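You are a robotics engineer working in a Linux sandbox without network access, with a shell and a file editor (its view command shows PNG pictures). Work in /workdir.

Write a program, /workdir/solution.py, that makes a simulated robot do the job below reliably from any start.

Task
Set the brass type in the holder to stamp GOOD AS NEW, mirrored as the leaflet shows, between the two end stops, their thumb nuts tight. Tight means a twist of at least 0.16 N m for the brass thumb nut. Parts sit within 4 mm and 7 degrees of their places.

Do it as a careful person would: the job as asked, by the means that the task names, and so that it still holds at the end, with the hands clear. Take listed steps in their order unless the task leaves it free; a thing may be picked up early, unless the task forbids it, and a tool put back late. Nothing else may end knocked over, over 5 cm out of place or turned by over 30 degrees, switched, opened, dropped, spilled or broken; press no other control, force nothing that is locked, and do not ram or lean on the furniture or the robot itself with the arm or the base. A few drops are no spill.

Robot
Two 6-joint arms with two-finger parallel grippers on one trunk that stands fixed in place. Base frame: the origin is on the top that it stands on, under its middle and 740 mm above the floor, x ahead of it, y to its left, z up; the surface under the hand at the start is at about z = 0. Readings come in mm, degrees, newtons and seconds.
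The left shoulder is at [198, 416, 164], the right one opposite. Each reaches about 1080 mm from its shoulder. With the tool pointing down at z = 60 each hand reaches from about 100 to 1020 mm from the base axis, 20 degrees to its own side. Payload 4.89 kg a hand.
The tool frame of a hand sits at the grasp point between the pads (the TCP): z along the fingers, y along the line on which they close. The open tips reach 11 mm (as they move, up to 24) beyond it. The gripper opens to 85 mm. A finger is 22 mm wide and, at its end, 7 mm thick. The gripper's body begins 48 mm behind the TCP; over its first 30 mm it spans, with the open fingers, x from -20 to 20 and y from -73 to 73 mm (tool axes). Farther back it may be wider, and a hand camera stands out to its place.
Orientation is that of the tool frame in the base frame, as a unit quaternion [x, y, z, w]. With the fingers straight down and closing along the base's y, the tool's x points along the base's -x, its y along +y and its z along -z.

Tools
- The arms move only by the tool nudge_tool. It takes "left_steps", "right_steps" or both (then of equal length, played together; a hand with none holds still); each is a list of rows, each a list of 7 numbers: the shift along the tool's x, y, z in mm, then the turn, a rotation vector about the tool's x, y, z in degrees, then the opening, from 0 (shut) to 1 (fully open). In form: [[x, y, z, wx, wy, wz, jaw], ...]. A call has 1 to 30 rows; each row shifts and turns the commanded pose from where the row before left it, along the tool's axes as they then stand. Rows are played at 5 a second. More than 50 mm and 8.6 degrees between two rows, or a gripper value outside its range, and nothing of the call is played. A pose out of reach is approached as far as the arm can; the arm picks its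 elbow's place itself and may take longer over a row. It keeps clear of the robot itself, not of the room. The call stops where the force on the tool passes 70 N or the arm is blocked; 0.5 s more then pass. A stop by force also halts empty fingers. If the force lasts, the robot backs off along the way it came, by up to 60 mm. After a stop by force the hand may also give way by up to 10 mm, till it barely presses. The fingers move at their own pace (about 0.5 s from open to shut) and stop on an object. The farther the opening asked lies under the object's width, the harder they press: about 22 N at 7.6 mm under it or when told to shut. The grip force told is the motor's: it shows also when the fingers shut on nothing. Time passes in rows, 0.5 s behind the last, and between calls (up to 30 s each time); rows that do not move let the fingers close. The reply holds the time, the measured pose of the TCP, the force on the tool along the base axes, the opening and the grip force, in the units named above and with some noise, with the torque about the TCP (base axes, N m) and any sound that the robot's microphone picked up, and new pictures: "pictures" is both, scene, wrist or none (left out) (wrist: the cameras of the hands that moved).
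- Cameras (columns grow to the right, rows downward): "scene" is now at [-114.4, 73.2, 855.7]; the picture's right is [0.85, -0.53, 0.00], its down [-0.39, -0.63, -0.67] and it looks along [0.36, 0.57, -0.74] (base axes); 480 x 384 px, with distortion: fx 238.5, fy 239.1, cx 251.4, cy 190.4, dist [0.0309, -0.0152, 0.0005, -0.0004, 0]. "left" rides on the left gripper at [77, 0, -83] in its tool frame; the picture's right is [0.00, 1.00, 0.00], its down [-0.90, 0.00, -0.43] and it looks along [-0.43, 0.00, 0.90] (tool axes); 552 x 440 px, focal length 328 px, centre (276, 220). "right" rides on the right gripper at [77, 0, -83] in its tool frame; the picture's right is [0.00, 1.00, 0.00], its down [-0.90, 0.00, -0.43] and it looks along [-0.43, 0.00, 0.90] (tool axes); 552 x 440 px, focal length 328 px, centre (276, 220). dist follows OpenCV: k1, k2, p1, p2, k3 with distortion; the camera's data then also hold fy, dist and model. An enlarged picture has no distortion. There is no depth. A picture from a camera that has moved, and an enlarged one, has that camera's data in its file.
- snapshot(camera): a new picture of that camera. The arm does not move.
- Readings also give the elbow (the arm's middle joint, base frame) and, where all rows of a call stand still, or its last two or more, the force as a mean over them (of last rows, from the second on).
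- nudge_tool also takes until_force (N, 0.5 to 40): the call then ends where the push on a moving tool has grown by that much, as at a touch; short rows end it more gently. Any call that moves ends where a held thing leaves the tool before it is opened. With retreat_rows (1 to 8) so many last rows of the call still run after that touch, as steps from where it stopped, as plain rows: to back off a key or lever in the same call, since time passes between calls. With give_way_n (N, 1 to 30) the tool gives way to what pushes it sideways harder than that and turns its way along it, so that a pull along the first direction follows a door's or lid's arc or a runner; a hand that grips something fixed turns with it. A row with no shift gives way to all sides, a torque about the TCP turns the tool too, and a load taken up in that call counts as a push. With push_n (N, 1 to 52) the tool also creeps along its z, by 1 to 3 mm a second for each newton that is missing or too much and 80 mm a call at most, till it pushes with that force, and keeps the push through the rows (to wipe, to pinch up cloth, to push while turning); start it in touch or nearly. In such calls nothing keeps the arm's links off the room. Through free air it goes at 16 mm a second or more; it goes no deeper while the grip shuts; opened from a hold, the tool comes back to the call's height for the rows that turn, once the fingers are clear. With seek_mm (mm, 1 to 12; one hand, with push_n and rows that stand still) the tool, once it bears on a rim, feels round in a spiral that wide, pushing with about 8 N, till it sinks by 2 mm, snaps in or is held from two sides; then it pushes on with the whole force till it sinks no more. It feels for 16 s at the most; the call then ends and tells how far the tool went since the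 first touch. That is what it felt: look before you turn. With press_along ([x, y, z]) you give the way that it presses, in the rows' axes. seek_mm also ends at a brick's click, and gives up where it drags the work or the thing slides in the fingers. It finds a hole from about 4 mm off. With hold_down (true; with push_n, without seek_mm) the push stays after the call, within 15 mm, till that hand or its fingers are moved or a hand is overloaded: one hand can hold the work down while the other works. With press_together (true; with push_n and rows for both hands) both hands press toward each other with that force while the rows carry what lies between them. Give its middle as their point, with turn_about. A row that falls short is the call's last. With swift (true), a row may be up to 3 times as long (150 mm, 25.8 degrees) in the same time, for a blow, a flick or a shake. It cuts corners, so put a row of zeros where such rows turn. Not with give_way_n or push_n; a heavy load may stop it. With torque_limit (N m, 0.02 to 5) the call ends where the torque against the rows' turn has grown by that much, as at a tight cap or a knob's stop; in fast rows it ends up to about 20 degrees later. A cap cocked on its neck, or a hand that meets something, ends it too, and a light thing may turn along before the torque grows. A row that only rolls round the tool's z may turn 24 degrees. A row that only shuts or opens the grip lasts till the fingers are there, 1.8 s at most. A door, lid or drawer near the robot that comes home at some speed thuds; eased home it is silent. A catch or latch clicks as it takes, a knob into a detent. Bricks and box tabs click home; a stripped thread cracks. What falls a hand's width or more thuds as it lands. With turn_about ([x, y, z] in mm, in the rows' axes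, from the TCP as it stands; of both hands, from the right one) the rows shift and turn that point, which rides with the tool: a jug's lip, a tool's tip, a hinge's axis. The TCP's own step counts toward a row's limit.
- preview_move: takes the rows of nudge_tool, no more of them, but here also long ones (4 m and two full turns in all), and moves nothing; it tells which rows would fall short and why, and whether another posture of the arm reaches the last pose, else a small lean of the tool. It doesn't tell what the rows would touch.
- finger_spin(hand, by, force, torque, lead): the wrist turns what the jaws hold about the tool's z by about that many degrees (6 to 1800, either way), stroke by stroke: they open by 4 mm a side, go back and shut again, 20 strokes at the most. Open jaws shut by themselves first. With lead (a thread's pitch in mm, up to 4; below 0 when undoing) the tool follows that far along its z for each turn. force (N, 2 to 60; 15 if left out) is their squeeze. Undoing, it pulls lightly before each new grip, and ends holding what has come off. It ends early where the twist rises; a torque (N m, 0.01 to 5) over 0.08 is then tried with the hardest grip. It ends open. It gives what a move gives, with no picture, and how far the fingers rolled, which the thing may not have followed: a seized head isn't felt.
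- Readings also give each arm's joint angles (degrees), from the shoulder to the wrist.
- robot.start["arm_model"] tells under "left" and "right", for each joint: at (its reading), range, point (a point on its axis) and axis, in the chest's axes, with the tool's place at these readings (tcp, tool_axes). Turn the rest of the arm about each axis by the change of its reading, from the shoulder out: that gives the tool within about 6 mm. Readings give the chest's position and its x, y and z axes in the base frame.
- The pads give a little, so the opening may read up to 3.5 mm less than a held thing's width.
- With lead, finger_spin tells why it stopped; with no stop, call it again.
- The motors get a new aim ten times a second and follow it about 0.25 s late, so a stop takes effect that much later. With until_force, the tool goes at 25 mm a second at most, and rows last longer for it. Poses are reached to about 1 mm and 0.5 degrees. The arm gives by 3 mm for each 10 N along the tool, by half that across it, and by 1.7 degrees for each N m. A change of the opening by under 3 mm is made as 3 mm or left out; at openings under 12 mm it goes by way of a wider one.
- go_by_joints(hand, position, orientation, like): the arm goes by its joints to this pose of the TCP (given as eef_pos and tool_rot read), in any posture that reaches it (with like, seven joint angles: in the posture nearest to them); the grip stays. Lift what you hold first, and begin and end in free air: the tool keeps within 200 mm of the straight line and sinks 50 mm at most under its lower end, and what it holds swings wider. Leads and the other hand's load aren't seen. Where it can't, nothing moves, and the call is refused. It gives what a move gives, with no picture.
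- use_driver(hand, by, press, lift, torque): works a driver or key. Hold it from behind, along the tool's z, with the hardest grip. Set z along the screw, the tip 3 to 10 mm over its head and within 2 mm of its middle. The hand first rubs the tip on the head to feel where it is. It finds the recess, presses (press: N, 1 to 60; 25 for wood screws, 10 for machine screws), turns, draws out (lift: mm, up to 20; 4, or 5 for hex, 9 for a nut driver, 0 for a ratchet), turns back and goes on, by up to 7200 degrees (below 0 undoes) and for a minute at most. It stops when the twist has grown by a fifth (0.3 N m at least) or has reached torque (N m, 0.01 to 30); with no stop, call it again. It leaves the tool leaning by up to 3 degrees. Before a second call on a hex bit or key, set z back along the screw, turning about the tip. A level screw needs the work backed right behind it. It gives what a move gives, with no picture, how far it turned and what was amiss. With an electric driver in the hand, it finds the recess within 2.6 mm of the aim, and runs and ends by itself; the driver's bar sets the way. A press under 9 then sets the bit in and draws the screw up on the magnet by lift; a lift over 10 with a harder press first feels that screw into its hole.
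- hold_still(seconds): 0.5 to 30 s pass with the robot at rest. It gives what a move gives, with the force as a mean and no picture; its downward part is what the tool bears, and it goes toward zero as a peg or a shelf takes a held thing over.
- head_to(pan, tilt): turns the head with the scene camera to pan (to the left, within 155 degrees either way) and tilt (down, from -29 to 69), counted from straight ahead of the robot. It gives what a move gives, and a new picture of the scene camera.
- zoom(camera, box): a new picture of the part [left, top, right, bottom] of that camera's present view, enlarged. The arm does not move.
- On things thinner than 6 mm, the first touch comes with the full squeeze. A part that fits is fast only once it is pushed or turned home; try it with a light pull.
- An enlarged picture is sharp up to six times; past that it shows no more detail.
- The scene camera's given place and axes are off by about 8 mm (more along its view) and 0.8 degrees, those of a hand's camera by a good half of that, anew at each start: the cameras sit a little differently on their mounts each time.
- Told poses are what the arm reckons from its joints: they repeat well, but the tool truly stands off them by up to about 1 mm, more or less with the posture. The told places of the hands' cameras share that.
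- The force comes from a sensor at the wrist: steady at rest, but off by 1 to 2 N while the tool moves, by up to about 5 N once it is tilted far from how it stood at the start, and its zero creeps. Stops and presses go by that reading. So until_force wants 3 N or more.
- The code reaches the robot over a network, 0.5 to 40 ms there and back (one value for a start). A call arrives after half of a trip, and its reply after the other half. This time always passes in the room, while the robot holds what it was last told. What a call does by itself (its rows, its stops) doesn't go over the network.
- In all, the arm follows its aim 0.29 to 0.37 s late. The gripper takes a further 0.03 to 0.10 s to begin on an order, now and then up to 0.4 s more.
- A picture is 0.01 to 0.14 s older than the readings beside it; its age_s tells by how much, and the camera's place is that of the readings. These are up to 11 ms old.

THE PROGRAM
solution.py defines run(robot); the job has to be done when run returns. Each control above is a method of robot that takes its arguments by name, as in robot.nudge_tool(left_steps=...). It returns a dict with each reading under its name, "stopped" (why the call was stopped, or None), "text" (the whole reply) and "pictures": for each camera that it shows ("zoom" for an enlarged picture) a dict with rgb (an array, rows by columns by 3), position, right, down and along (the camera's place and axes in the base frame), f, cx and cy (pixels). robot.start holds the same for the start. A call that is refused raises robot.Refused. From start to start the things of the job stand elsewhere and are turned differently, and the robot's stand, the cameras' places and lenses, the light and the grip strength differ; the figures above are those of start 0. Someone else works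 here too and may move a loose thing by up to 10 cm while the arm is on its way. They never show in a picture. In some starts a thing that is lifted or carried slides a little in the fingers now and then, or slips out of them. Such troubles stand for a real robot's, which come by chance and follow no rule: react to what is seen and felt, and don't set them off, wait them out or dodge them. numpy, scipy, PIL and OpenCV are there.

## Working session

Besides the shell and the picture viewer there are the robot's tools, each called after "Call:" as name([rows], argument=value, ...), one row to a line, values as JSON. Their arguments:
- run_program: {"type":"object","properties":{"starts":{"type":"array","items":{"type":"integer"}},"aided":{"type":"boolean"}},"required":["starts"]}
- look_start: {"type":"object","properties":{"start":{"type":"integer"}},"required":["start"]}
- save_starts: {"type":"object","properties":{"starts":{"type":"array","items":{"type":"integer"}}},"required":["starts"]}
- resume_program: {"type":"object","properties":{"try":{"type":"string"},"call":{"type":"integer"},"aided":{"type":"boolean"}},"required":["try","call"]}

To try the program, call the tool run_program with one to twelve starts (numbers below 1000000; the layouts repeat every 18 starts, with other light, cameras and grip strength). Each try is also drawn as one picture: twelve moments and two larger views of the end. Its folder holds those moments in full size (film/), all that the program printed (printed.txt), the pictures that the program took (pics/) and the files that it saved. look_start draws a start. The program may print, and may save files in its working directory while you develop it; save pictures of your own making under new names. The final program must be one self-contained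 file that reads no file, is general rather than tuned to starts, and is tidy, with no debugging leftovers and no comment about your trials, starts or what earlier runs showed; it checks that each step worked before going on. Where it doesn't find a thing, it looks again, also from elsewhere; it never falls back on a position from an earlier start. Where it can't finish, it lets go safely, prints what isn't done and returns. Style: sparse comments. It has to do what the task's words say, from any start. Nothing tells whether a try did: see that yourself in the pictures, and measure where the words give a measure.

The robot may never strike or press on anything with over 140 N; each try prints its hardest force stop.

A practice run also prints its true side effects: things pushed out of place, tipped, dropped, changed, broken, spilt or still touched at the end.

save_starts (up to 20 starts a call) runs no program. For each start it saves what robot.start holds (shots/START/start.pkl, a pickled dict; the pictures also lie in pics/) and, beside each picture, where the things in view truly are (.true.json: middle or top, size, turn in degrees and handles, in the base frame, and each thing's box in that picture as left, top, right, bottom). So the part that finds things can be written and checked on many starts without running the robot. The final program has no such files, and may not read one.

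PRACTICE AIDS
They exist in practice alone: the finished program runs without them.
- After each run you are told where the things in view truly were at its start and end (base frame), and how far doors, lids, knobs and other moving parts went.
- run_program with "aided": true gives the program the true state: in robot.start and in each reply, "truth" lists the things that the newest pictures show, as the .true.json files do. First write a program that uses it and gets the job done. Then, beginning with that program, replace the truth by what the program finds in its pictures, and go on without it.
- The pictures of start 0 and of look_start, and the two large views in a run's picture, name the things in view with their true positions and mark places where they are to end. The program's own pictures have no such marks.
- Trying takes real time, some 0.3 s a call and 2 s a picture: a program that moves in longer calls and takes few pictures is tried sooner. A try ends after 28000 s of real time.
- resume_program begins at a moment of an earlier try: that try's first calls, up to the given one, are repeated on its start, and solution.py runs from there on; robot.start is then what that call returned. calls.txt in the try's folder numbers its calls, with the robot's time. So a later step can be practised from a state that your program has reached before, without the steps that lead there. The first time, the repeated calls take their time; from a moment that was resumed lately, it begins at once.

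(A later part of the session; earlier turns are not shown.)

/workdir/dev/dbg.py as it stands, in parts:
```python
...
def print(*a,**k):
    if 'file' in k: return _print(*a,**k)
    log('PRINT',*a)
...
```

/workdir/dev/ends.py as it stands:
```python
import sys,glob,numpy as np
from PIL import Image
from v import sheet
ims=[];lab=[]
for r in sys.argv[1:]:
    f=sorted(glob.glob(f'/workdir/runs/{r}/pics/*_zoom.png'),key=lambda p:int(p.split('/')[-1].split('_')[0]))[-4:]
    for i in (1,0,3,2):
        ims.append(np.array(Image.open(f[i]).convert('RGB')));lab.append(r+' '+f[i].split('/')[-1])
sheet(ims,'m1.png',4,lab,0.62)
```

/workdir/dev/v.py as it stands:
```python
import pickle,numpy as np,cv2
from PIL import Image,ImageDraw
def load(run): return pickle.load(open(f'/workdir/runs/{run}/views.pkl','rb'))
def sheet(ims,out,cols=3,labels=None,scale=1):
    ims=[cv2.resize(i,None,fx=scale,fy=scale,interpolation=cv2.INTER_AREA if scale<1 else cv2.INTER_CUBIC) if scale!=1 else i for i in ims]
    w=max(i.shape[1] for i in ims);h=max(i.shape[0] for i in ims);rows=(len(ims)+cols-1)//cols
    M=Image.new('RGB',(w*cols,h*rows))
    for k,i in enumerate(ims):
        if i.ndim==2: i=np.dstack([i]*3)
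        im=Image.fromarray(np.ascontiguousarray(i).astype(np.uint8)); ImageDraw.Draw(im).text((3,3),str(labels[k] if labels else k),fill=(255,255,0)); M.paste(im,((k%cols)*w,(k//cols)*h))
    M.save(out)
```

Call:
run_program(starts=[158,163,165,167,170])

```text
start 158: the program ran to its end; ended at 1184 s after 719 calls; force stops 1, the hardest at 70 N; side effects: none; picture: runs/042_start158/film.png
truly, at the start (base frame, mm): letter g type middle [176.0, 841.0, 20.0], turned -82.0 degrees; letter o type middle [215.0, 316.0, 20.0], turned -94.0 degrees; letter o type middle [221.0, 902.0, 20.0], turned -82.0 degrees; letter d type middle [273.0, 366.0, 20.0], turned -94.0 degrees; blank type space middle [176.0, 687.0, 10.0], turned 67.0 degrees; letter a type middle [115.0, 887.0, 20.0], turned -82.0 degrees; letter s type middle [323.0, 308.0, 20.0], turned -94.0 degrees; blank type space middle [345.0, 686.0, 10.0], turned 121.0 degrees; letter n type middle [122.0, 834.0, 20.0], turned -82.0 degrees; letter e type middle [281.0, 325.0, 20.0], turned -51.0 degrees; letter w type middle [168.0, 895.0, 20.0], turned -82.0 degrees; black end stop middle [398.0, 728.0, 6.0], turned 113.0 degrees; brass thumb nut middle [391.0, 570.0, 6.0], turned -113.0 degrees; brass thumb nut middle [330.0, 600.0, 6.0], turned -52.0 degrees; black rubber heel tip middle [409.0, 121.0, 5.0], turned -90.0 degrees; leaflet middle [583.0, -40.0, 133.0], turned -90.0 degrees
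truly, at the end (base frame, mm): letter g type middle [259.0, 515.0, 34.0], turned -90.0 degrees; letter o type middle [259.0, 554.0, 34.0], turned -90.0 degrees; letter o type middle [259.0, 534.0, 34.0], turned 90.0 degrees; letter d type middle [259.0, 573.0, 34.0], turned -90.0 degrees; letter a type middle [259.0, 603.0, 34.0], turned -90.0 degrees; letter s type middle [259.0, 618.0, 34.0], turned -90.0 degrees; blank type space middle [259.0, 588.0, 32.0], turned 90.0 degrees; black end stop middle [259.0, 721.0, 28.0], turned 90.0 degrees; brass thumb nut middle [259.0, 733.0, 38.0], turned -70.0 degrees; type board middle [298.0, 337.0, 6.0], turned -94.0 degrees; leaflet middle [569.0, 677.0, 133.0], turned -86.0 degrees; dark heel lift middle [319.0, 206.0, 5.0], turned -80.0 degrees; cracked heel lift middle [229.0, 206.0, 5.0], turned -78.0 degrees; type board middle [198.0, 872.0, 6.0], turned -82.0 degrees; pale heel lift middle [319.0, 121.0, 5.0], turned -88.0 degrees; new heel lift middle [229.0, 121.0, 5.0], turned -96.0 degrees

start 163: the program ran to its end; ended at 1004 s after 635 calls; force stops 1, the hardest at 70 N; side effects: none; picture: runs/042_start163/film.png
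truly, at the start (base frame, mm): letter g type middle [321.0, 410.0, 20.0], turned -78.0 degrees; letter o type middle [193.0, -152.0, 20.0], turned -84.0 degrees; letter o type middle [363.0, 474.0, 20.0], turned -78.0 degrees; letter d type middle [260.0, -104.0, 20.0], turned -66.0 degrees; letter s type middle [301.0, -140.0, 20.0], turned -84.0 degrees; letter n type middle [282.0, 406.0, 20.0], turned -82.0 degrees; letter e type middle [247.0, -146.0, 20.0], turned -84.0 degrees; letter w type middle [310.0, 463.0, 20.0], turned -78.0 degrees; black end stop middle [453.0, -13.0, 6.0], turned 9.0 degrees; black end stop middle [401.0, 225.0, 6.0], turned 116.0 degrees; brass thumb nut middle [448.0, 104.0, 6.0], turned -82.0 degrees; brass thumb nut middle [391.0, 74.0, 6.0], turned 97.0 degrees; leaflet middle [607.0, 228.0, 133.0], turned -93.0 degrees; letter l type middle [348.0, -80.0, 20.0], turned -84.0 degrees; type board middle [342.0, 442.0, 6.0], turned -78.0 degrees; dark heel lift middle [369.0, -244.0, 5.0], turned -80.0 degrees
truly, at the end (base frame, mm): letter g type middle [309.0, 65.0, 34.0], turned -90.0 degrees; letter o type middle [309.0, 104.0, 34.0], turned -90.0 degrees; letter o type middle [309.0, 84.0, 34.0], turned 90.0 degrees; letter d type middle [309.0, 123.0, 34.0], turned -90.0 degrees; blank type space middle [309.0, 138.0, 32.0], turned -90.0 degrees; letter a type middle [309.0, 153.0, 34.0], turned -90.0 degrees; letter s type middle [309.0, 168.0, 34.0], turned -90.0 degrees; blank type space middle [309.0, 181.0, 32.0], turned -90.0 degrees; letter n type middle [309.0, 196.0, 34.0], turned -90.0 degrees; letter w type middle [309.0, 231.0, 34.0], turned -90.0 degrees; black end stop middle [309.0, 30.0, 28.0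], turned -90.0 degrees; black end stop middle [309.0, 271.0, 28.0], turned 90.0 degrees; brass thumb nut middle [309.0, 283.0, 38.0], turned -22.0 degrees; brass thumb nut middle [309.0, 17.0, 38.0], turned -176.0 degrees; letter l type middle [348.0, -80.0, 20.0], turned -84.0 degrees; type board middle [271.0, -116.0, 6.0], turned -84.0 degrees

start 165: the program ran to its end; ended at 1108 s after 669 calls; force stops 0; side effects: none; picture: runs/042_start165/film.png
truly, at the start (base frame, mm): letter g type middle [254.0, 364.0, 20.0], turned -76.0 degrees; letter o type middle [147.0, -181.0, 20.0], turned -95.0 degrees; letter o type middle [303.0, 420.0, 20.0], turned -99.0 degrees; letter d type middle [206.0, -132.0, 20.0], turned -95.0 degrees; blank type space middle [462.0, 66.0, 10.0], turned -164.0 degrees; letter s type middle [255.0, -190.0, 20.0], turned -95.0 degrees; blank type space middle [164.0, 112.0, 10.0], turned -31.0 degrees; letter n type middle [205.0, 390.0, 20.0], turned -179.0 degrees; letter e type middle [201.0, -185.0, 20.0], turned -95.0 degrees; letter w type middle [250.0, 429.0, 20.0], turned -99.0 degrees; black end stop middle [416.0, -3.0, 6.0], turned -111.0 degrees; black end stop middle [379.0, 224.0, 6.0], turned 75.0 degrees; brass thumb nut middle [398.0, 78.0, 6.0], turned -88.0 degrees; brass thumb nut middle [360.0, 136.0, 6.0], turned -117.0 degrees; leaflet middle [585.0, 121.0, 133.0], turned -90.0 degrees; letter i type middle [294.0, 367.0, 20.0], turned -99.0 degrees
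truly, at the end (base frame, mm): letter g type middle [259.0, 14.0, 34.0], turned -90.0 degrees; letter o type middle [259.0, 34.0, 34.0], turned -90.0 degrees; letter o type middle [259.0, 54.0, 34.0], turned -91.0 degrees; letter d type middle [259.0, 73.0, 34.0], turned -91.0 degrees; blank type space middle [259.0, 132.0, 32.0], turned -90.0 degrees; letter a type middle [259.0, 103.0, 34.0], turned -90.0 degrees; letter s type middle [259.0, 119.0, 34.0], turned -90.0 degrees; blank type space middle [259.0, 88.0, 32.0], turned 90.0 degrees; letter n type middle [259.0, 146.0, 34.0], turned -90.0 degrees; letter e type middle [259.0, 162.0, 34.0], turned -90.0 degrees; letter w type middle [259.0, 181.0, 34.0], turned -90.0 degrees; black end stop middle [259.0, -20.0, 27.0], turned -90.0 degrees; black end stop middle [259.0, 220.0, 27.0], turned 90.0 degrees; brass thumb nut middle [259.0, -33.0, 38.0], turned -7.0 degrees; brass thumb nut middle [259.0, 233.0, 38.0], turned 65.0 degrees; letter l type middle [313.0, -141.0, 20.0], turned -95.0 degrees

start 167: the program ran to its end; ended at 949 s after 588 calls; force stops 0; side effects: none; picture: runs/042_start167/film.png
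truly, at the start (base frame, mm): letter g type middle [324.0, 355.0, 20.0], turned -92.0 degrees; letter o type middle [281.0, -210.0, 20.0], turned -88.0 degrees; letter o type middle [374.0, 392.0, 20.0], turned -88.0 degrees; letter d type middle [333.0, -153.0, 20.0], turned -88.0 degrees; blank type space middle [124.0, 250.0, 10.0], turned -112.0 degrees; letter a type middle [257.0, 397.0, 20.0], turned 107.0 degrees; letter s type middle [389.0, -205.0, 20.0], turned -88.0 degrees; blank type space middle [148.0, -160.0, 10.0], turned 100.0 degrees; letter n type middle [268.0, 334.0, 20.0], turned -88.0 degrees; letter e type middle [335.0, -207.0, 20.0], turned -88.0 degrees; letter w type middle [320.0, 390.0, 20.0], turned -88.0 degrees; black end stop middle [432.0, 1.0, 6.0], turned -120.0 degrees; black end stop middle [450.0, 200.0, 6.0], turned 105.0 degrees; brass thumb nut middle [433.0, 73.0, 6.0], turned -87.0 degrees; brass thumb nut middle [396.0, 183.0, 6.0], turned -50.0 degrees; leaflet middle [596.0, 126.0, 133.0], turned -88.0 degrees
truly, at the end (base frame, mm): letter g type middle [309.0, 14.0, 34.0], turned -90.0 degrees; letter o type middle [309.0, 33.0, 34.0], turned -90.0 degrees; letter o type middle [309.0, 53.0, 34.0], turned 90.0 degrees; letter d type middle [309.0, 72.0, 34.0], turned -90.0 degrees; blank type space middle [309.0, 88.0, 32.0], turned -90.0 degrees; letter a type middle [309.0, 102.0, 34.0], turned -90.0 degrees; letter s type middle [309.0, 118.0, 34.0], turned -90.0 degrees; blank type space middle [309.0, 131.0, 32.0], turned 90.0 degrees; letter n type middle [309.0, 145.0, 34.0], turned -90.0 degrees; letter e type middle [309.0, 160.0, 34.0], turned -90.0 degrees; letter w type middle [309.0, 180.0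, 34.0], turned -90.0 degrees; black end stop middle [309.0, 221.0, 28.0], turned 90.0 degrees; black end stop middle [309.0, -21.0, 27.0], turned -90.0 degrees; brass thumb nut middle [309.0, -33.0, 38.0], turned -6.0 degrees; brass thumb nut middle [309.0, 233.0, 38.0], turned 24.0 degrees; letter l type middle [441.0, -149.0, 20.0], turned -88.0 degrees

start 170: the program ran to its end; ended at 1036 s after 625 calls; force stops 0; side effects: none; picture: runs/042_start170/film.png
truly, at the start (base frame, mm): letter g type middle [315.0, 336.0, 20.0], turned -93.0 degrees; letter o type middle [235.0, -172.0, 20.0], turned -100.0 degrees; letter o type middle [372.0, 386.0, 20.0], turned -93.0 degrees; letter d type middle [297.0, -129.0, 20.0], turned -100.0 degrees; blank type space middle [119.0, 250.0, 10.0], turned -124.0 degrees; letter a type middle [264.0, 393.0, 20.0], turned -93.0 degrees; letter s type middle [341.0, -191.0, 20.0], turned -100.0 degrees; blank type space middle [330.0, 98.0, 10.0], turned -71.0 degrees; letter n type middle [261.0, 339.0, 20.0], turned -93.0 degrees; letter e type middle [288.0, -182.0, 20.0], turned -100.0 degrees; letter w type middle [305.0, 403.0, 20.0], turned 138.0 degrees; black end stop middle [427.0, -2.0, 6.0], turned -112.0 degrees; black end stop middle [419.0, 176.0, 6.0], turned 100.0 degrees; brass thumb nut middle [356.0, 180.0, 6.0], turned -10.0 degrees; brass thumb nut middle [406.0, 119.0, 6.0], turned -77.0 degrees; leaflet middle [585.0, 139.0, 133.0], turned -90.0 degrees
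truly, at the end (base frame, mm): letter g type middle [259.0, 14.0, 34.0], turned -90.0 degrees; letter o type middle [259.0, 34.0, 34.0], turned -90.0 degrees; letter o type middle [259.0, 54.0, 34.0], turned 90.0 degrees; letter d type middle [259.0, 73.0, 34.0], turned -90.0 degrees; blank type space middle [259.0, 131.0, 32.0], turned -90.0 degrees; letter a type middle [259.0, 103.0, 34.0], turned -90.0 degrees; letter s type middle [259.0, 118.0, 34.0], turned -90.0 degrees; blank type space middle [259.0, 88.0, 32.0], turned -90.0 degrees; letter n type middle [260.0, 145.0, 34.0], turned -90.0 degrees; letter e type middle [259.0, 161.0, 34.0], turned -90.0 degrees; letter w type middle [259.0, 181.0, 34.0], turned -90.0 degrees; black end stop middle [259.0, 220.0, 28.0], turned 90.0 degrees; black end stop middle [259.0, -20.0, 28.0], turned -90.0 degrees; brass thumb nut middle [259.0, -33.0, 38.0], turned 79.0 degrees; brass thumb nut middle [259.0, 233.0, 38.0], turned -173.0 degrees; letter m type middle [244.0, -119.0, 20.0], turned -100.0 degrees
```

```bash
cd /workdir/dev; for d in ../runs/042_start*; do echo "== $d"; grep -E "PRINT|FORCED|Error|search|end real|sim time" $d/log.txt | cut -c1-130 | head -24; done
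```

```text
== ../runs/042_start158
 341 FORCED into channel O [258.8 582.5  67.8]
 344 PRINT forced stray
 387 PRINT the O slipped out of the fingers
 442 search O [389.7 626.1  66. ] -> O(258.6,581.3,34.2|1 h23 s1.00)
 529 search O [389.7 626.1  66. ] -> O(397.7,597.5,11.1|-1 h21 s1.00)
 954 PRINT the nut slipped out of the fingers
 977 search nut [327.4 659.8  69.9] -> nut(326.1,653.4,5.8|-216 h11 s1.00)
1154 PRINT the nut does not get tight
1184 end real 1223.2 160
== ../runs/042_start163
 320 FORCED into channel O [308.7 131.6  68.6]
 323 PRINT forced stray
 505 search O [309. 150.   0.] -> O(308.8,134.7,34.6|-181 h23 s1.00)
 967 PRINT the nut does not get tight
1004 end real 1076.4 169
== ../runs/042_start165
 122 FORCED into channel nut [259.6 117.2  62.8]
 125 PRINT forced stray
 515 PRINT the A does not go down into its place
 569 search nut [259.1 103.5  33.5] -> nut(259.1,117.1,33.7|-0 h18 s1.00)
 647 PRINT the nut slipped out of the fingers
 691 search nut [269.4 128.1  70.4] -> nut(256.2,118.6,33.2|-0 h21 s1.00)
1108 end real 1292.9 141
== ../runs/042_start167
 417 FORCED into channel space [308.9 135.   68.8]
 420 PRINT forced stray
 524 PRINT the S does not go down into its place
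 579 search space [308.8 118.7  33.5] -> space(308.5,128.5,31.7|-180 h19 s1.00)
 948 end real 1025.8 123
== ../runs/042_start170
  87 PRINT the stop has been moved
 141 FORCED into channel nut [258.8 116.1  64.8]
 144 PRINT forced stray
 520 PRINT the A does not go down into its place
 569 search nut [259.1 103.2  33.5] -> nut(258.5,115.8,32.5|35 h20 s1.00)
1036 end real 1139.4 129
```

```bash
cd /workdir/dev; for k in 158 163; do sed -n '/== step 14nut/,$p' ../runs/042_start$k/log.txt | cut -c1-250 | grep -v "survey\|plan" | head -18; grep -n finger_spin ../runs/042_start$k/calls.txt; done; python3 ends.py 042_start158 042_start163
```

```text
 938 == step 14nut
 943 look v139 nut(329.7,600.3,7.1|48 h11 s0.93) -> nut(330.5,599.5,6.9|60 h11 s0.85)
 949 took v140 23.1 [ 0.1  0.  21.4] s0.85 [0.  0.2 0.5]
 954 STOP stopped in row 17 (left hand): the held thing left the tool; the commanded pose is now the measured one
 954 PRINT the nut slipped out of the fingers
 977 search nut [327.4 659.8  69.9] -> nut(326.1,653.4,5.8|-216 h11 s1.00)
 984 look v149 nut(326.1,653.4,5.8|-216 h11 s1.00) -> nut(325.4,652.8,7.0|-216 h11 s0.95)
 990 took v150 22.4 [ 0.7 -0.  21.4] s0.93 [0.6 0.2 0.6]
 994 held [ 1.4 -0.  20.3] s0.98 [ 0.7 -0.  -1.1 -0.  -0.4 -0. ]
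 994 holder v151 [258.2 600.6   0. ] -0.0 share 0.88 [-0.  -0.1  0.3 -0. ]
 998 lower 4.2 [ 0.1 -0.1  4.2] [ 0.8 -0.1 -0.6]
1003 STOP stopped in row 3 (left hand): it sank and bears again, or is held from two sides; the commanded pose is now the measured one
1003 seek [258.3 734.5  65.8]
1149 STOP the force on the tool passed its limit at 70 N (the readings are from after the stop); the commanded pose is now the measured one
1154 check v152 True nut(258.2,733.6,39.7|-0 h11 s0.86) [-0.  -0.3  1.2  0.   0.  -0. ]
1154 PRINT the nut does not get tight
1155 look v153 nut(258.2,733.9,38.5|-0 h11 s1.00) -> nut(258.1,734.1,38.9|-0 h11 s1.00)
1161 took v154 23.1 [ 0.   0.  21.2] s0.72 [0.  1.  0.2]
135:135 201.3 s finger_spin
136:136 272.5 s finger_spin
137:137 292.2 s finger_spin
687:687 1062.3 s finger_spin
688:688 1131.9 s finger_spin
689:689 1148.8 s finger_spin
705:705 1172.1 s finger_spin
 798 == step 14nut
 803 look v158 nut(448.4,103.9,5.7|12 h11 s0.89) -> nut(448.0,103.9,7.0|12 h11 s0.82)
 809 took v159 23.1 [ 0.5  0.  21.2] s0.84 [0.4 0.1 0.6]
 813 held [ 0.8 -0.  20.3] s0.98 [ 0.3 -0.  -0.9 -0.  -0.6 -0. ]
 813 holder v160 [309.7 150.3   0. ] 0.0 share 0.87 [0.5 0.3 0.2 0. ]
 818 lower 1.1 [-0.1 -0.3  1.1] [ 0.5 -0.6  0.6]
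 959 STOP the force on the tool passed its limit at 70 N (the readings are from after the stop); the commanded pose is now the measured one
 967 check v161 True nut(309.4,283.3,39.7|0 h11 s0.94) [-0.1 -0.3  1.2  0.  -0.  -0. ]
 967 PRINT the nut does not get tight
 976 look v162 nut(309.6,283.6,38.5|0 h11 s1.00) -> nut(309.2,283.2,38.8|0 h11 s1.00)
 981 took v163 22.8 [-0.3 -0.  21.7] s0.73 [ 0.  -1.   0.2]
 992 STOP the twist at the wrist rose to the torque asked for
 996 check v164 True nut(309.2,283.7,39.8|0 h11 s0.94) [-0.4  0.2  1.3 -0.  -0.  -0. ]
1002 holder v165 [309.6 150.3   0. ] 0.1 share 1.00 [-0.1 -0.   0.1  0.1]
1002 check v165 True A(309.5,152.7,33.4|0 h23 s0.97) [-0.1 -1.  -0.1  0.  -0.   0.2]
1002 check v165 True S(309.4,168.2,33.6|-2 h23 s0.81) [-0.1 -1.   0.1 -0.  -0.  -1.8]
1002 check v165 True N(308.9,195.4,33.5|0 h23 s0.90) [-0.5 -1.2  0.   0.  -0.   0. ]
1002 check v165 True E(309.7,211.0,33.3|1 h23 s1.02) [ 0.2 -1.3 -0.2  0.   0.   0.8]
124:124 189.8 s finger_spin
125:125 267.2 s finger_spin
602:602 881.0 s finger_spin
603:603 940.5 s finger_spin
604:604 959.4 s finger_spin
621:621 992.0 s finger_spin
```

View /workdir/dev/m1.png

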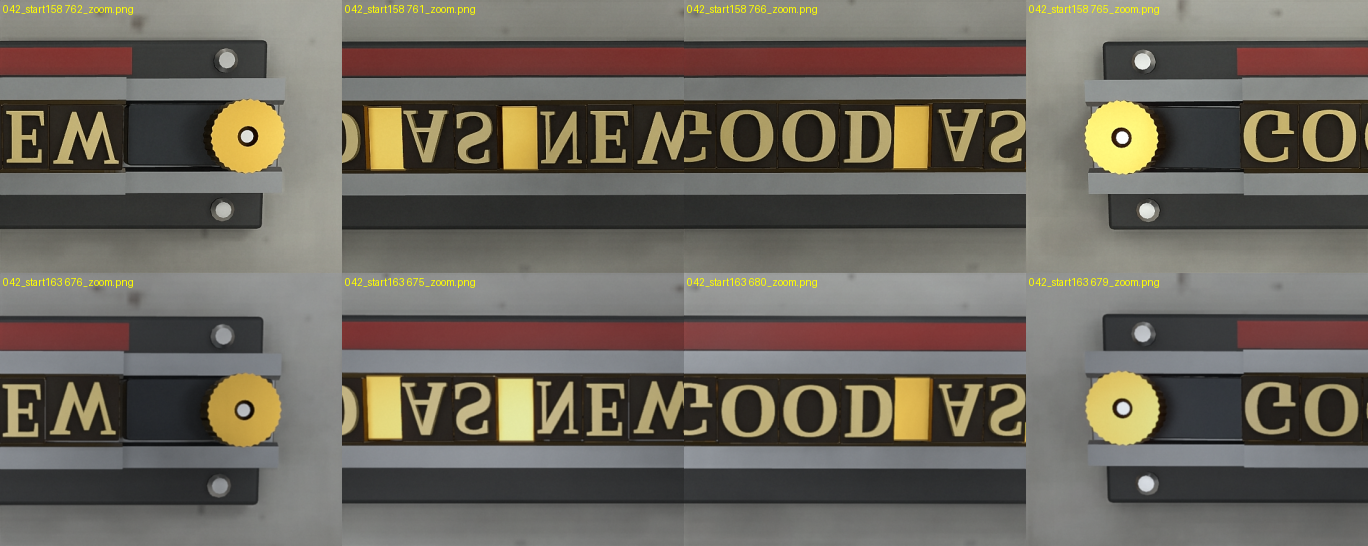

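```bash
cd /workdir/dev; cat > ../solution.py <<'E'
import numpy as np
def run(robot):
    r=robot.start
    side='right' if r['right_grip_width']<40 and abs(r['right_eef_pos'][2])<100 else 'left'
    def show(r): print(round(r['t']),r[side+'_eef_pos'],r[side+'_contact_force'],r[side+'_ft_torque'],r[side+'_grip_width'],r[side+'_joint angles'][-1],r['stopped'] if 'stopped' in r else '','|',[l for l in r.get('text','').splitlines() if 'roll' in l or 'stroke' in l])
    show(r)
    for i in range(4):
        r=robot.finger_spin(hand=side,by=1800,force=20,torque=0.25,lead=1.0); show(r)
        if r['stopped']: break
    print(r['text'])
E
sed -n 598,606p ../runs/042_start163/calls.txt
```

```text
598 813.4 s zoom
599 814.5 s nudge_tool
600 815.8 s nudge_tool
601 818.4 s nudge_tool
602 881.0 s finger_spin
603 940.5 s finger_spin
604 959.4 s finger_spin
605 961.1 s nudge_tool
606 961.9 s nudge_tool
```

Call:
resume_program(try="042_start163", call=601)

```text
start 163: the program ran to its end; ended at 965 s after 2 calls; force stops 0; side effects: none; picture: runs/043_start163/film.png
truly, at the start (base frame, mm): letter g type middle [321.0, 410.0, 20.0], turned -78.0 degrees; letter o type middle [193.0, -152.0, 20.0], turned -84.0 degrees; letter o type middle [363.0, 474.0, 20.0], turned -78.0 degrees; letter d type middle [260.0, -104.0, 20.0], turned -66.0 degrees; letter s type middle [301.0, -140.0, 20.0], turned -84.0 degrees; letter n type middle [282.0, 406.0, 20.0], turned -82.0 degrees; letter e type middle [247.0, -146.0, 20.0], turned -84.0 degrees; letter w type middle [310.0, 463.0, 20.0], turned -78.0 degrees; black end stop middle [453.0, -13.0, 6.0], turned 9.0 degrees; black end stop middle [401.0, 225.0, 6.0], turned 116.0 degrees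; brass thumb nut middle [448.0, 104.0, 6.0], turned -82.0 degrees; brass thumb nut middle [391.0, 74.0, 6.0], turned 97.0 degrees; leaflet middle [607.0, 228.0, 133.0], turned -93.0 degrees; letter l type middle [348.0, -80.0, 20.0], turned -84.0 degrees; type board middle [342.0, 442.0, 6.0], turned -78.0 degrees; dark heel lift middle [369.0, -244.0, 5.0], turned -80.0 degrees
truly, at the end (base frame, mm): letter g type middle [309.0, 65.0, 34.0], turned -90.0 degrees; letter o type middle [309.0, 104.0, 34.0], turned -90.0 degrees; letter o type middle [309.0, 84.0, 34.0], turned 90.0 degrees; letter d type middle [309.0, 123.0, 34.0], turned -90.0 degrees; letter w type middle [309.0, 231.0, 34.0], turned -90.0 degrees; black end stop middle [309.0, 30.0, 28.0], turned -90.0 degrees; black end stop middle [309.0, 271.0, 28.0], turned 90.0 degrees; brass thumb nut middle [309.0, 283.0, 38.0], turned -22.0 degrees; brass thumb nut middle [309.0, 17.0, 38.0], turned -176.0 degrees; type board middle [342.0, 442.0, 6.0], turned -78.0 degrees; leaflet middle [607.0, 228.0, 133.0], turned -93.0 degrees; letter l type middle [348.0, -80.0, 20.0], turned -84.0 degrees; black rubber heel tip middle [459.0, -329.0, 5.0], turned -90.0 degrees; pale heel lift middle [369.0, -329.0, 5.0], turned -88.0 degrees; letter m type middle [187.0, -99.0, 20.0], turned -84.0 degrees; type board middle [271.0, -116.0, 6.0], turned -84.0 degrees
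818 [309.4, 284.2, 66.0] [0.5, -0.6, 0.6] [0.07, 0.15, 0.03] 23.1 89.8 stopped in row 11 (left hand): the force on the tool changed by as much as was asked; the commanded pose now lies on the row's line, as far along as the tool got | []
880 [309.4, 283.2, 63.4] [0.6, -0.5, 0.2] [0.09, 0.09, 0.0] 34.8 -149.7 None | ['fingers rolled: 1140.0', 'strokes: 7']
965 [309.2, 283.5, 59.1] [0.1, -0.5, 0.3] [0.09, 0.04, 0.01] 34.8 12.6 the twist at the wrist rose to the torque asked for | ['fingers rolled: 1029.0', 'strokes: 9']
t: 965.4
left_eef_pos: [309.2, 283.5, 59.1]
left_tool_rot: [-0.106, 0.994, -0.001, -0.004]
left_contact_force: [0.1, -0.5, 0.3]
left_mean force: [0.11, -0.65, 0.36]
left_ft_torque: [0.09, 0.04, 0.01]
left_grip_width: 34.8
left_finger_force: 0.0
left_joint angles: [0.4, -18.8, 0.0, 151.2, 131.9, 89.8, 12.6]
left_elbow: [-77.0, 414.0, 566.0]
right_eef_pos: [420.7, -329.6, 399.0]
right_tool_rot: [-0.002, 1.0, 0.0, 0.0]
right_contact_force: [-0.4, -0.8, -0.2]
right_mean force: [-0.33, -0.76, -0.26]
right_ft_torque: [0.09, -0.04, -0.01]
right_grip_width: 33.1
right_finger_force: 0.1
right_joint angles: [-7.1, -18.9, 0.0, 97.9, 79.0, 90.0, -7.3]
right_elbow: [-76.1, -396.0, 566.0]
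chest position: [0.0, -0.1, 164.1]
chest axes: [[1.0, 0.0, 0.0], [0.0, 1.0, 0.0], [0.0, 0.0, 1.0]]
head pan, tilt: [20.7, 65.0]
fingers rolled: 1029.0
strokes: 9
stopped: the twist at the wrist rose to the torque asked for
```

```bash
cd /workdir/dev; cut -c1-420 ../runs/043*/printed.txt
```

```text
818 [309.4, 284.2, 66.0] [0.5, -0.6, 0.6] [0.07, 0.15, 0.03] 23.1 89.8 stopped in row 11 (left hand): the force on the tool changed by as much as was asked; the commanded pose now lies on the row's line, as far along as the tool got | []
880 [309.4, 283.2, 63.4] [0.6, -0.5, 0.2] [0.09, 0.09, 0.0] 34.8 -149.7 None | ['fingers rolled: 1140.0', 'strokes: 7']
965 [309.2, 283.5, 59.1] [0.1, -0.5, 0.3] [0.09, 0.04, 0.01] 34.8 12.6 the twist at the wrist rose to the torque asked for | ['fingers rolled: 1029.0', 'strokes: 9']
t: 965.4
left_eef_pos: [309.2, 283.5, 59.1]
left_tool_rot: [-0.106, 0.994, -0.001, -0.004]
left_contact_force: [0.1, -0.5, 0.3]
left_mean force: [0.11, -0.65, 0.36]
left_ft_torque: [0.09, 0.04, 0.01]
left_grip_width: 34.8
left_finger_force: 0.0
left_joint angles: [0.4, -18.8, 0.0, 151.2, 131.9, 89.8, 12.6]
left_elbow: [-77.0, 414.0, 566.0]
right_eef_pos: [420.7, -329.6, 399.0]
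right_tool_rot: [-0.002, 1.0, 0.0, 0.0]
right_contact_force: [-0.4, -0.8, -0.2]
right_mean force: [-0.33, -0.76, -0.26]
right_ft_torque: [0.09, -0.04, -0.01]
right_grip_width: 33.1
right_finger_force: 0.1
right_joint angles: [-7.1, -18.9, 0.0, 97.9, 79.0, 90.0, -7.3]
right_elbow: [-76.1, -396.0, 566.0]
chest position: [0.0, -0.1, 164.1]
chest axes: [[1.0, 0.0, 0.0], [0.0, 1.0, 0.0], [0.0, 0.0, 1.0]]
head pan, tilt: [20.7, 65.0]
fingers rolled: 1029.0
strokes: 9
stopped: the twist at the wrist rose to the torque asked for
```

Call:
resume_program(try="042_start163", call=603)

```text
start 163: the program ran to its end; ended at 959 s after 1 calls; force stops 1, the hardest at 70 N; side effects: type nut0 is still touched; picture: runs/044_start163/film.png
truly, at the start (base frame, mm): letter g type middle [321.0, 410.0, 20.0], turned -78.0 degrees; letter o type middle [193.0, -152.0, 20.0], turned -84.0 degrees; letter o type middle [363.0, 474.0, 20.0], turned -78.0 degrees; letter d type middle [260.0, -104.0, 20.0], turned -66.0 degrees; letter s type middle [301.0, -140.0, 20.0], turned -84.0 degrees; letter n type middle [282.0, 406.0, 20.0], turned -82.0 degrees; letter e type middle [247.0, -146.0, 20.0], turned -84.0 degrees; letter w type middle [310.0, 463.0, 20.0], turned -78.0 degrees; black end stop middle [453.0, -13.0, 6.0], turned 9.0 degrees; black end stop middle [401.0, 225.0, 6.0], turned 116.0 degrees; brass thumb nut middle [448.0, 104.0, 6.0], turned -82.0 degrees; brass thumb nut middle [391.0, 74.0, 6.0], turned 97.0 degrees; leaflet middle [607.0, 228.0, 133.0], turned -93.0 degrees; letter l type middle [348.0, -80.0, 20.0], turned -84.0 degrees; type board middle [342.0, 442.0, 6.0], turned -78.0 degrees; dark heel lift middle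 [369.0, -244.0, 5.0], turned -80.0 degrees
truly, at the end (base frame, mm): letter g type middle [309.0, 65.0, 34.0], turned -90.0 degrees; letter o type middle [309.0, 104.0, 34.0], turned -90.0 degrees; letter o type middle [309.0, 84.0, 34.0], turned 90.0 degrees; letter d type middle [309.0, 123.0, 34.0], turned -90.0 degrees; letter n type middle [309.0, 196.0, 34.0], turned -90.0 degrees; letter e type middle [309.0, 211.0, 34.0], turned -90.0 degrees; letter w type middle [309.0, 231.0, 34.0], turned -90.0 degrees; black end stop middle [309.0, 30.0, 28.0], turned -90.0 degrees; black end stop middle [309.0, 271.0, 28.0], turned 90.0 degrees; brass thumb nut middle [309.0, 283.0, 38.0], turned -23.0 degrees; brass thumb nut middle [309.0, 17.0, 38.0], turned -176.0 degrees; type board middle [342.0, 442.0, 6.0], turned -78.0 degrees; leaflet middle [607.0, 228.0, 133.0], turned -93.0 degrees; letter l type middle [348.0, -80.0, 20.0], turned -84.0 degrees; black rubber heel tip middle [459.0, -329.0, 5.0], turned -90.0 degrees; pale heel lift middle [369.0, -329.0, 5.0], turned -88.0 degrees
940 [310.0, 283.6, 58.6] [0.5, -0.4, 0.7] [0.07, 0.07, 0.0] 34.8 -149.1 None | ['fingers rolled: 900.0', 'strokes: 6']
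959 [309.1, 283.5, 57.8] [0.7, -2.5, -1.3] [0.13, -0.01, -0.01] 23.1 -36.0 the force on the tool passed its limit at 70 N (the readings are from after the stop); the commanded pose is now the measured one | ['fingers rolled: 104.0', 'strokes: 2']
t: 959.4
left_eef_pos: [309.1, 283.5, 57.8]
left_tool_rot: [0.32, 0.947, 0.007, 0.0]
left_contact_force: [0.7, -2.5, -1.3]
left_ft_torque: [0.13, -0.01, -0.01]
left_grip_width: 23.1
left_finger_force: 26.7
left_joint angles: [1.4, -18.6, 0.0, 151.6, 133.2, 90.8, -36.0]
left_elbow: [-74.9, 416.1, 566.8]
right_eef_pos: [420.7, -329.5, 399.1]
right_tool_rot: [-0.002, 1.0, 0.0, 0.0]
right_contact_force: [-0.3, -0.8, -0.2]
right_ft_torque: [0.1, -0.03, -0.02]
right_grip_width: 33.1
right_finger_force: 0.2
right_joint angles: [-7.1, -18.9, 0.0, 97.9, 79.0, 90.0, -7.3]
right_elbow: [-75.9, -396.0, 566.0]
chest position: [0.0, -0.1, 164.1]
chest axes: [[1.0, 0.0, 0.0], [0.0, 1.0, 0.0], [0.0, 0.0, 1.0]]
head pan, tilt: [20.7, 65.0]
stops so far: 1, the hardest at 70 N
stopped: the force on the tool passed its limit at 70 N (the readings are from after the stop); the commanded pose is now the measured one
fingers rolled: 104.0
strokes: 2
```

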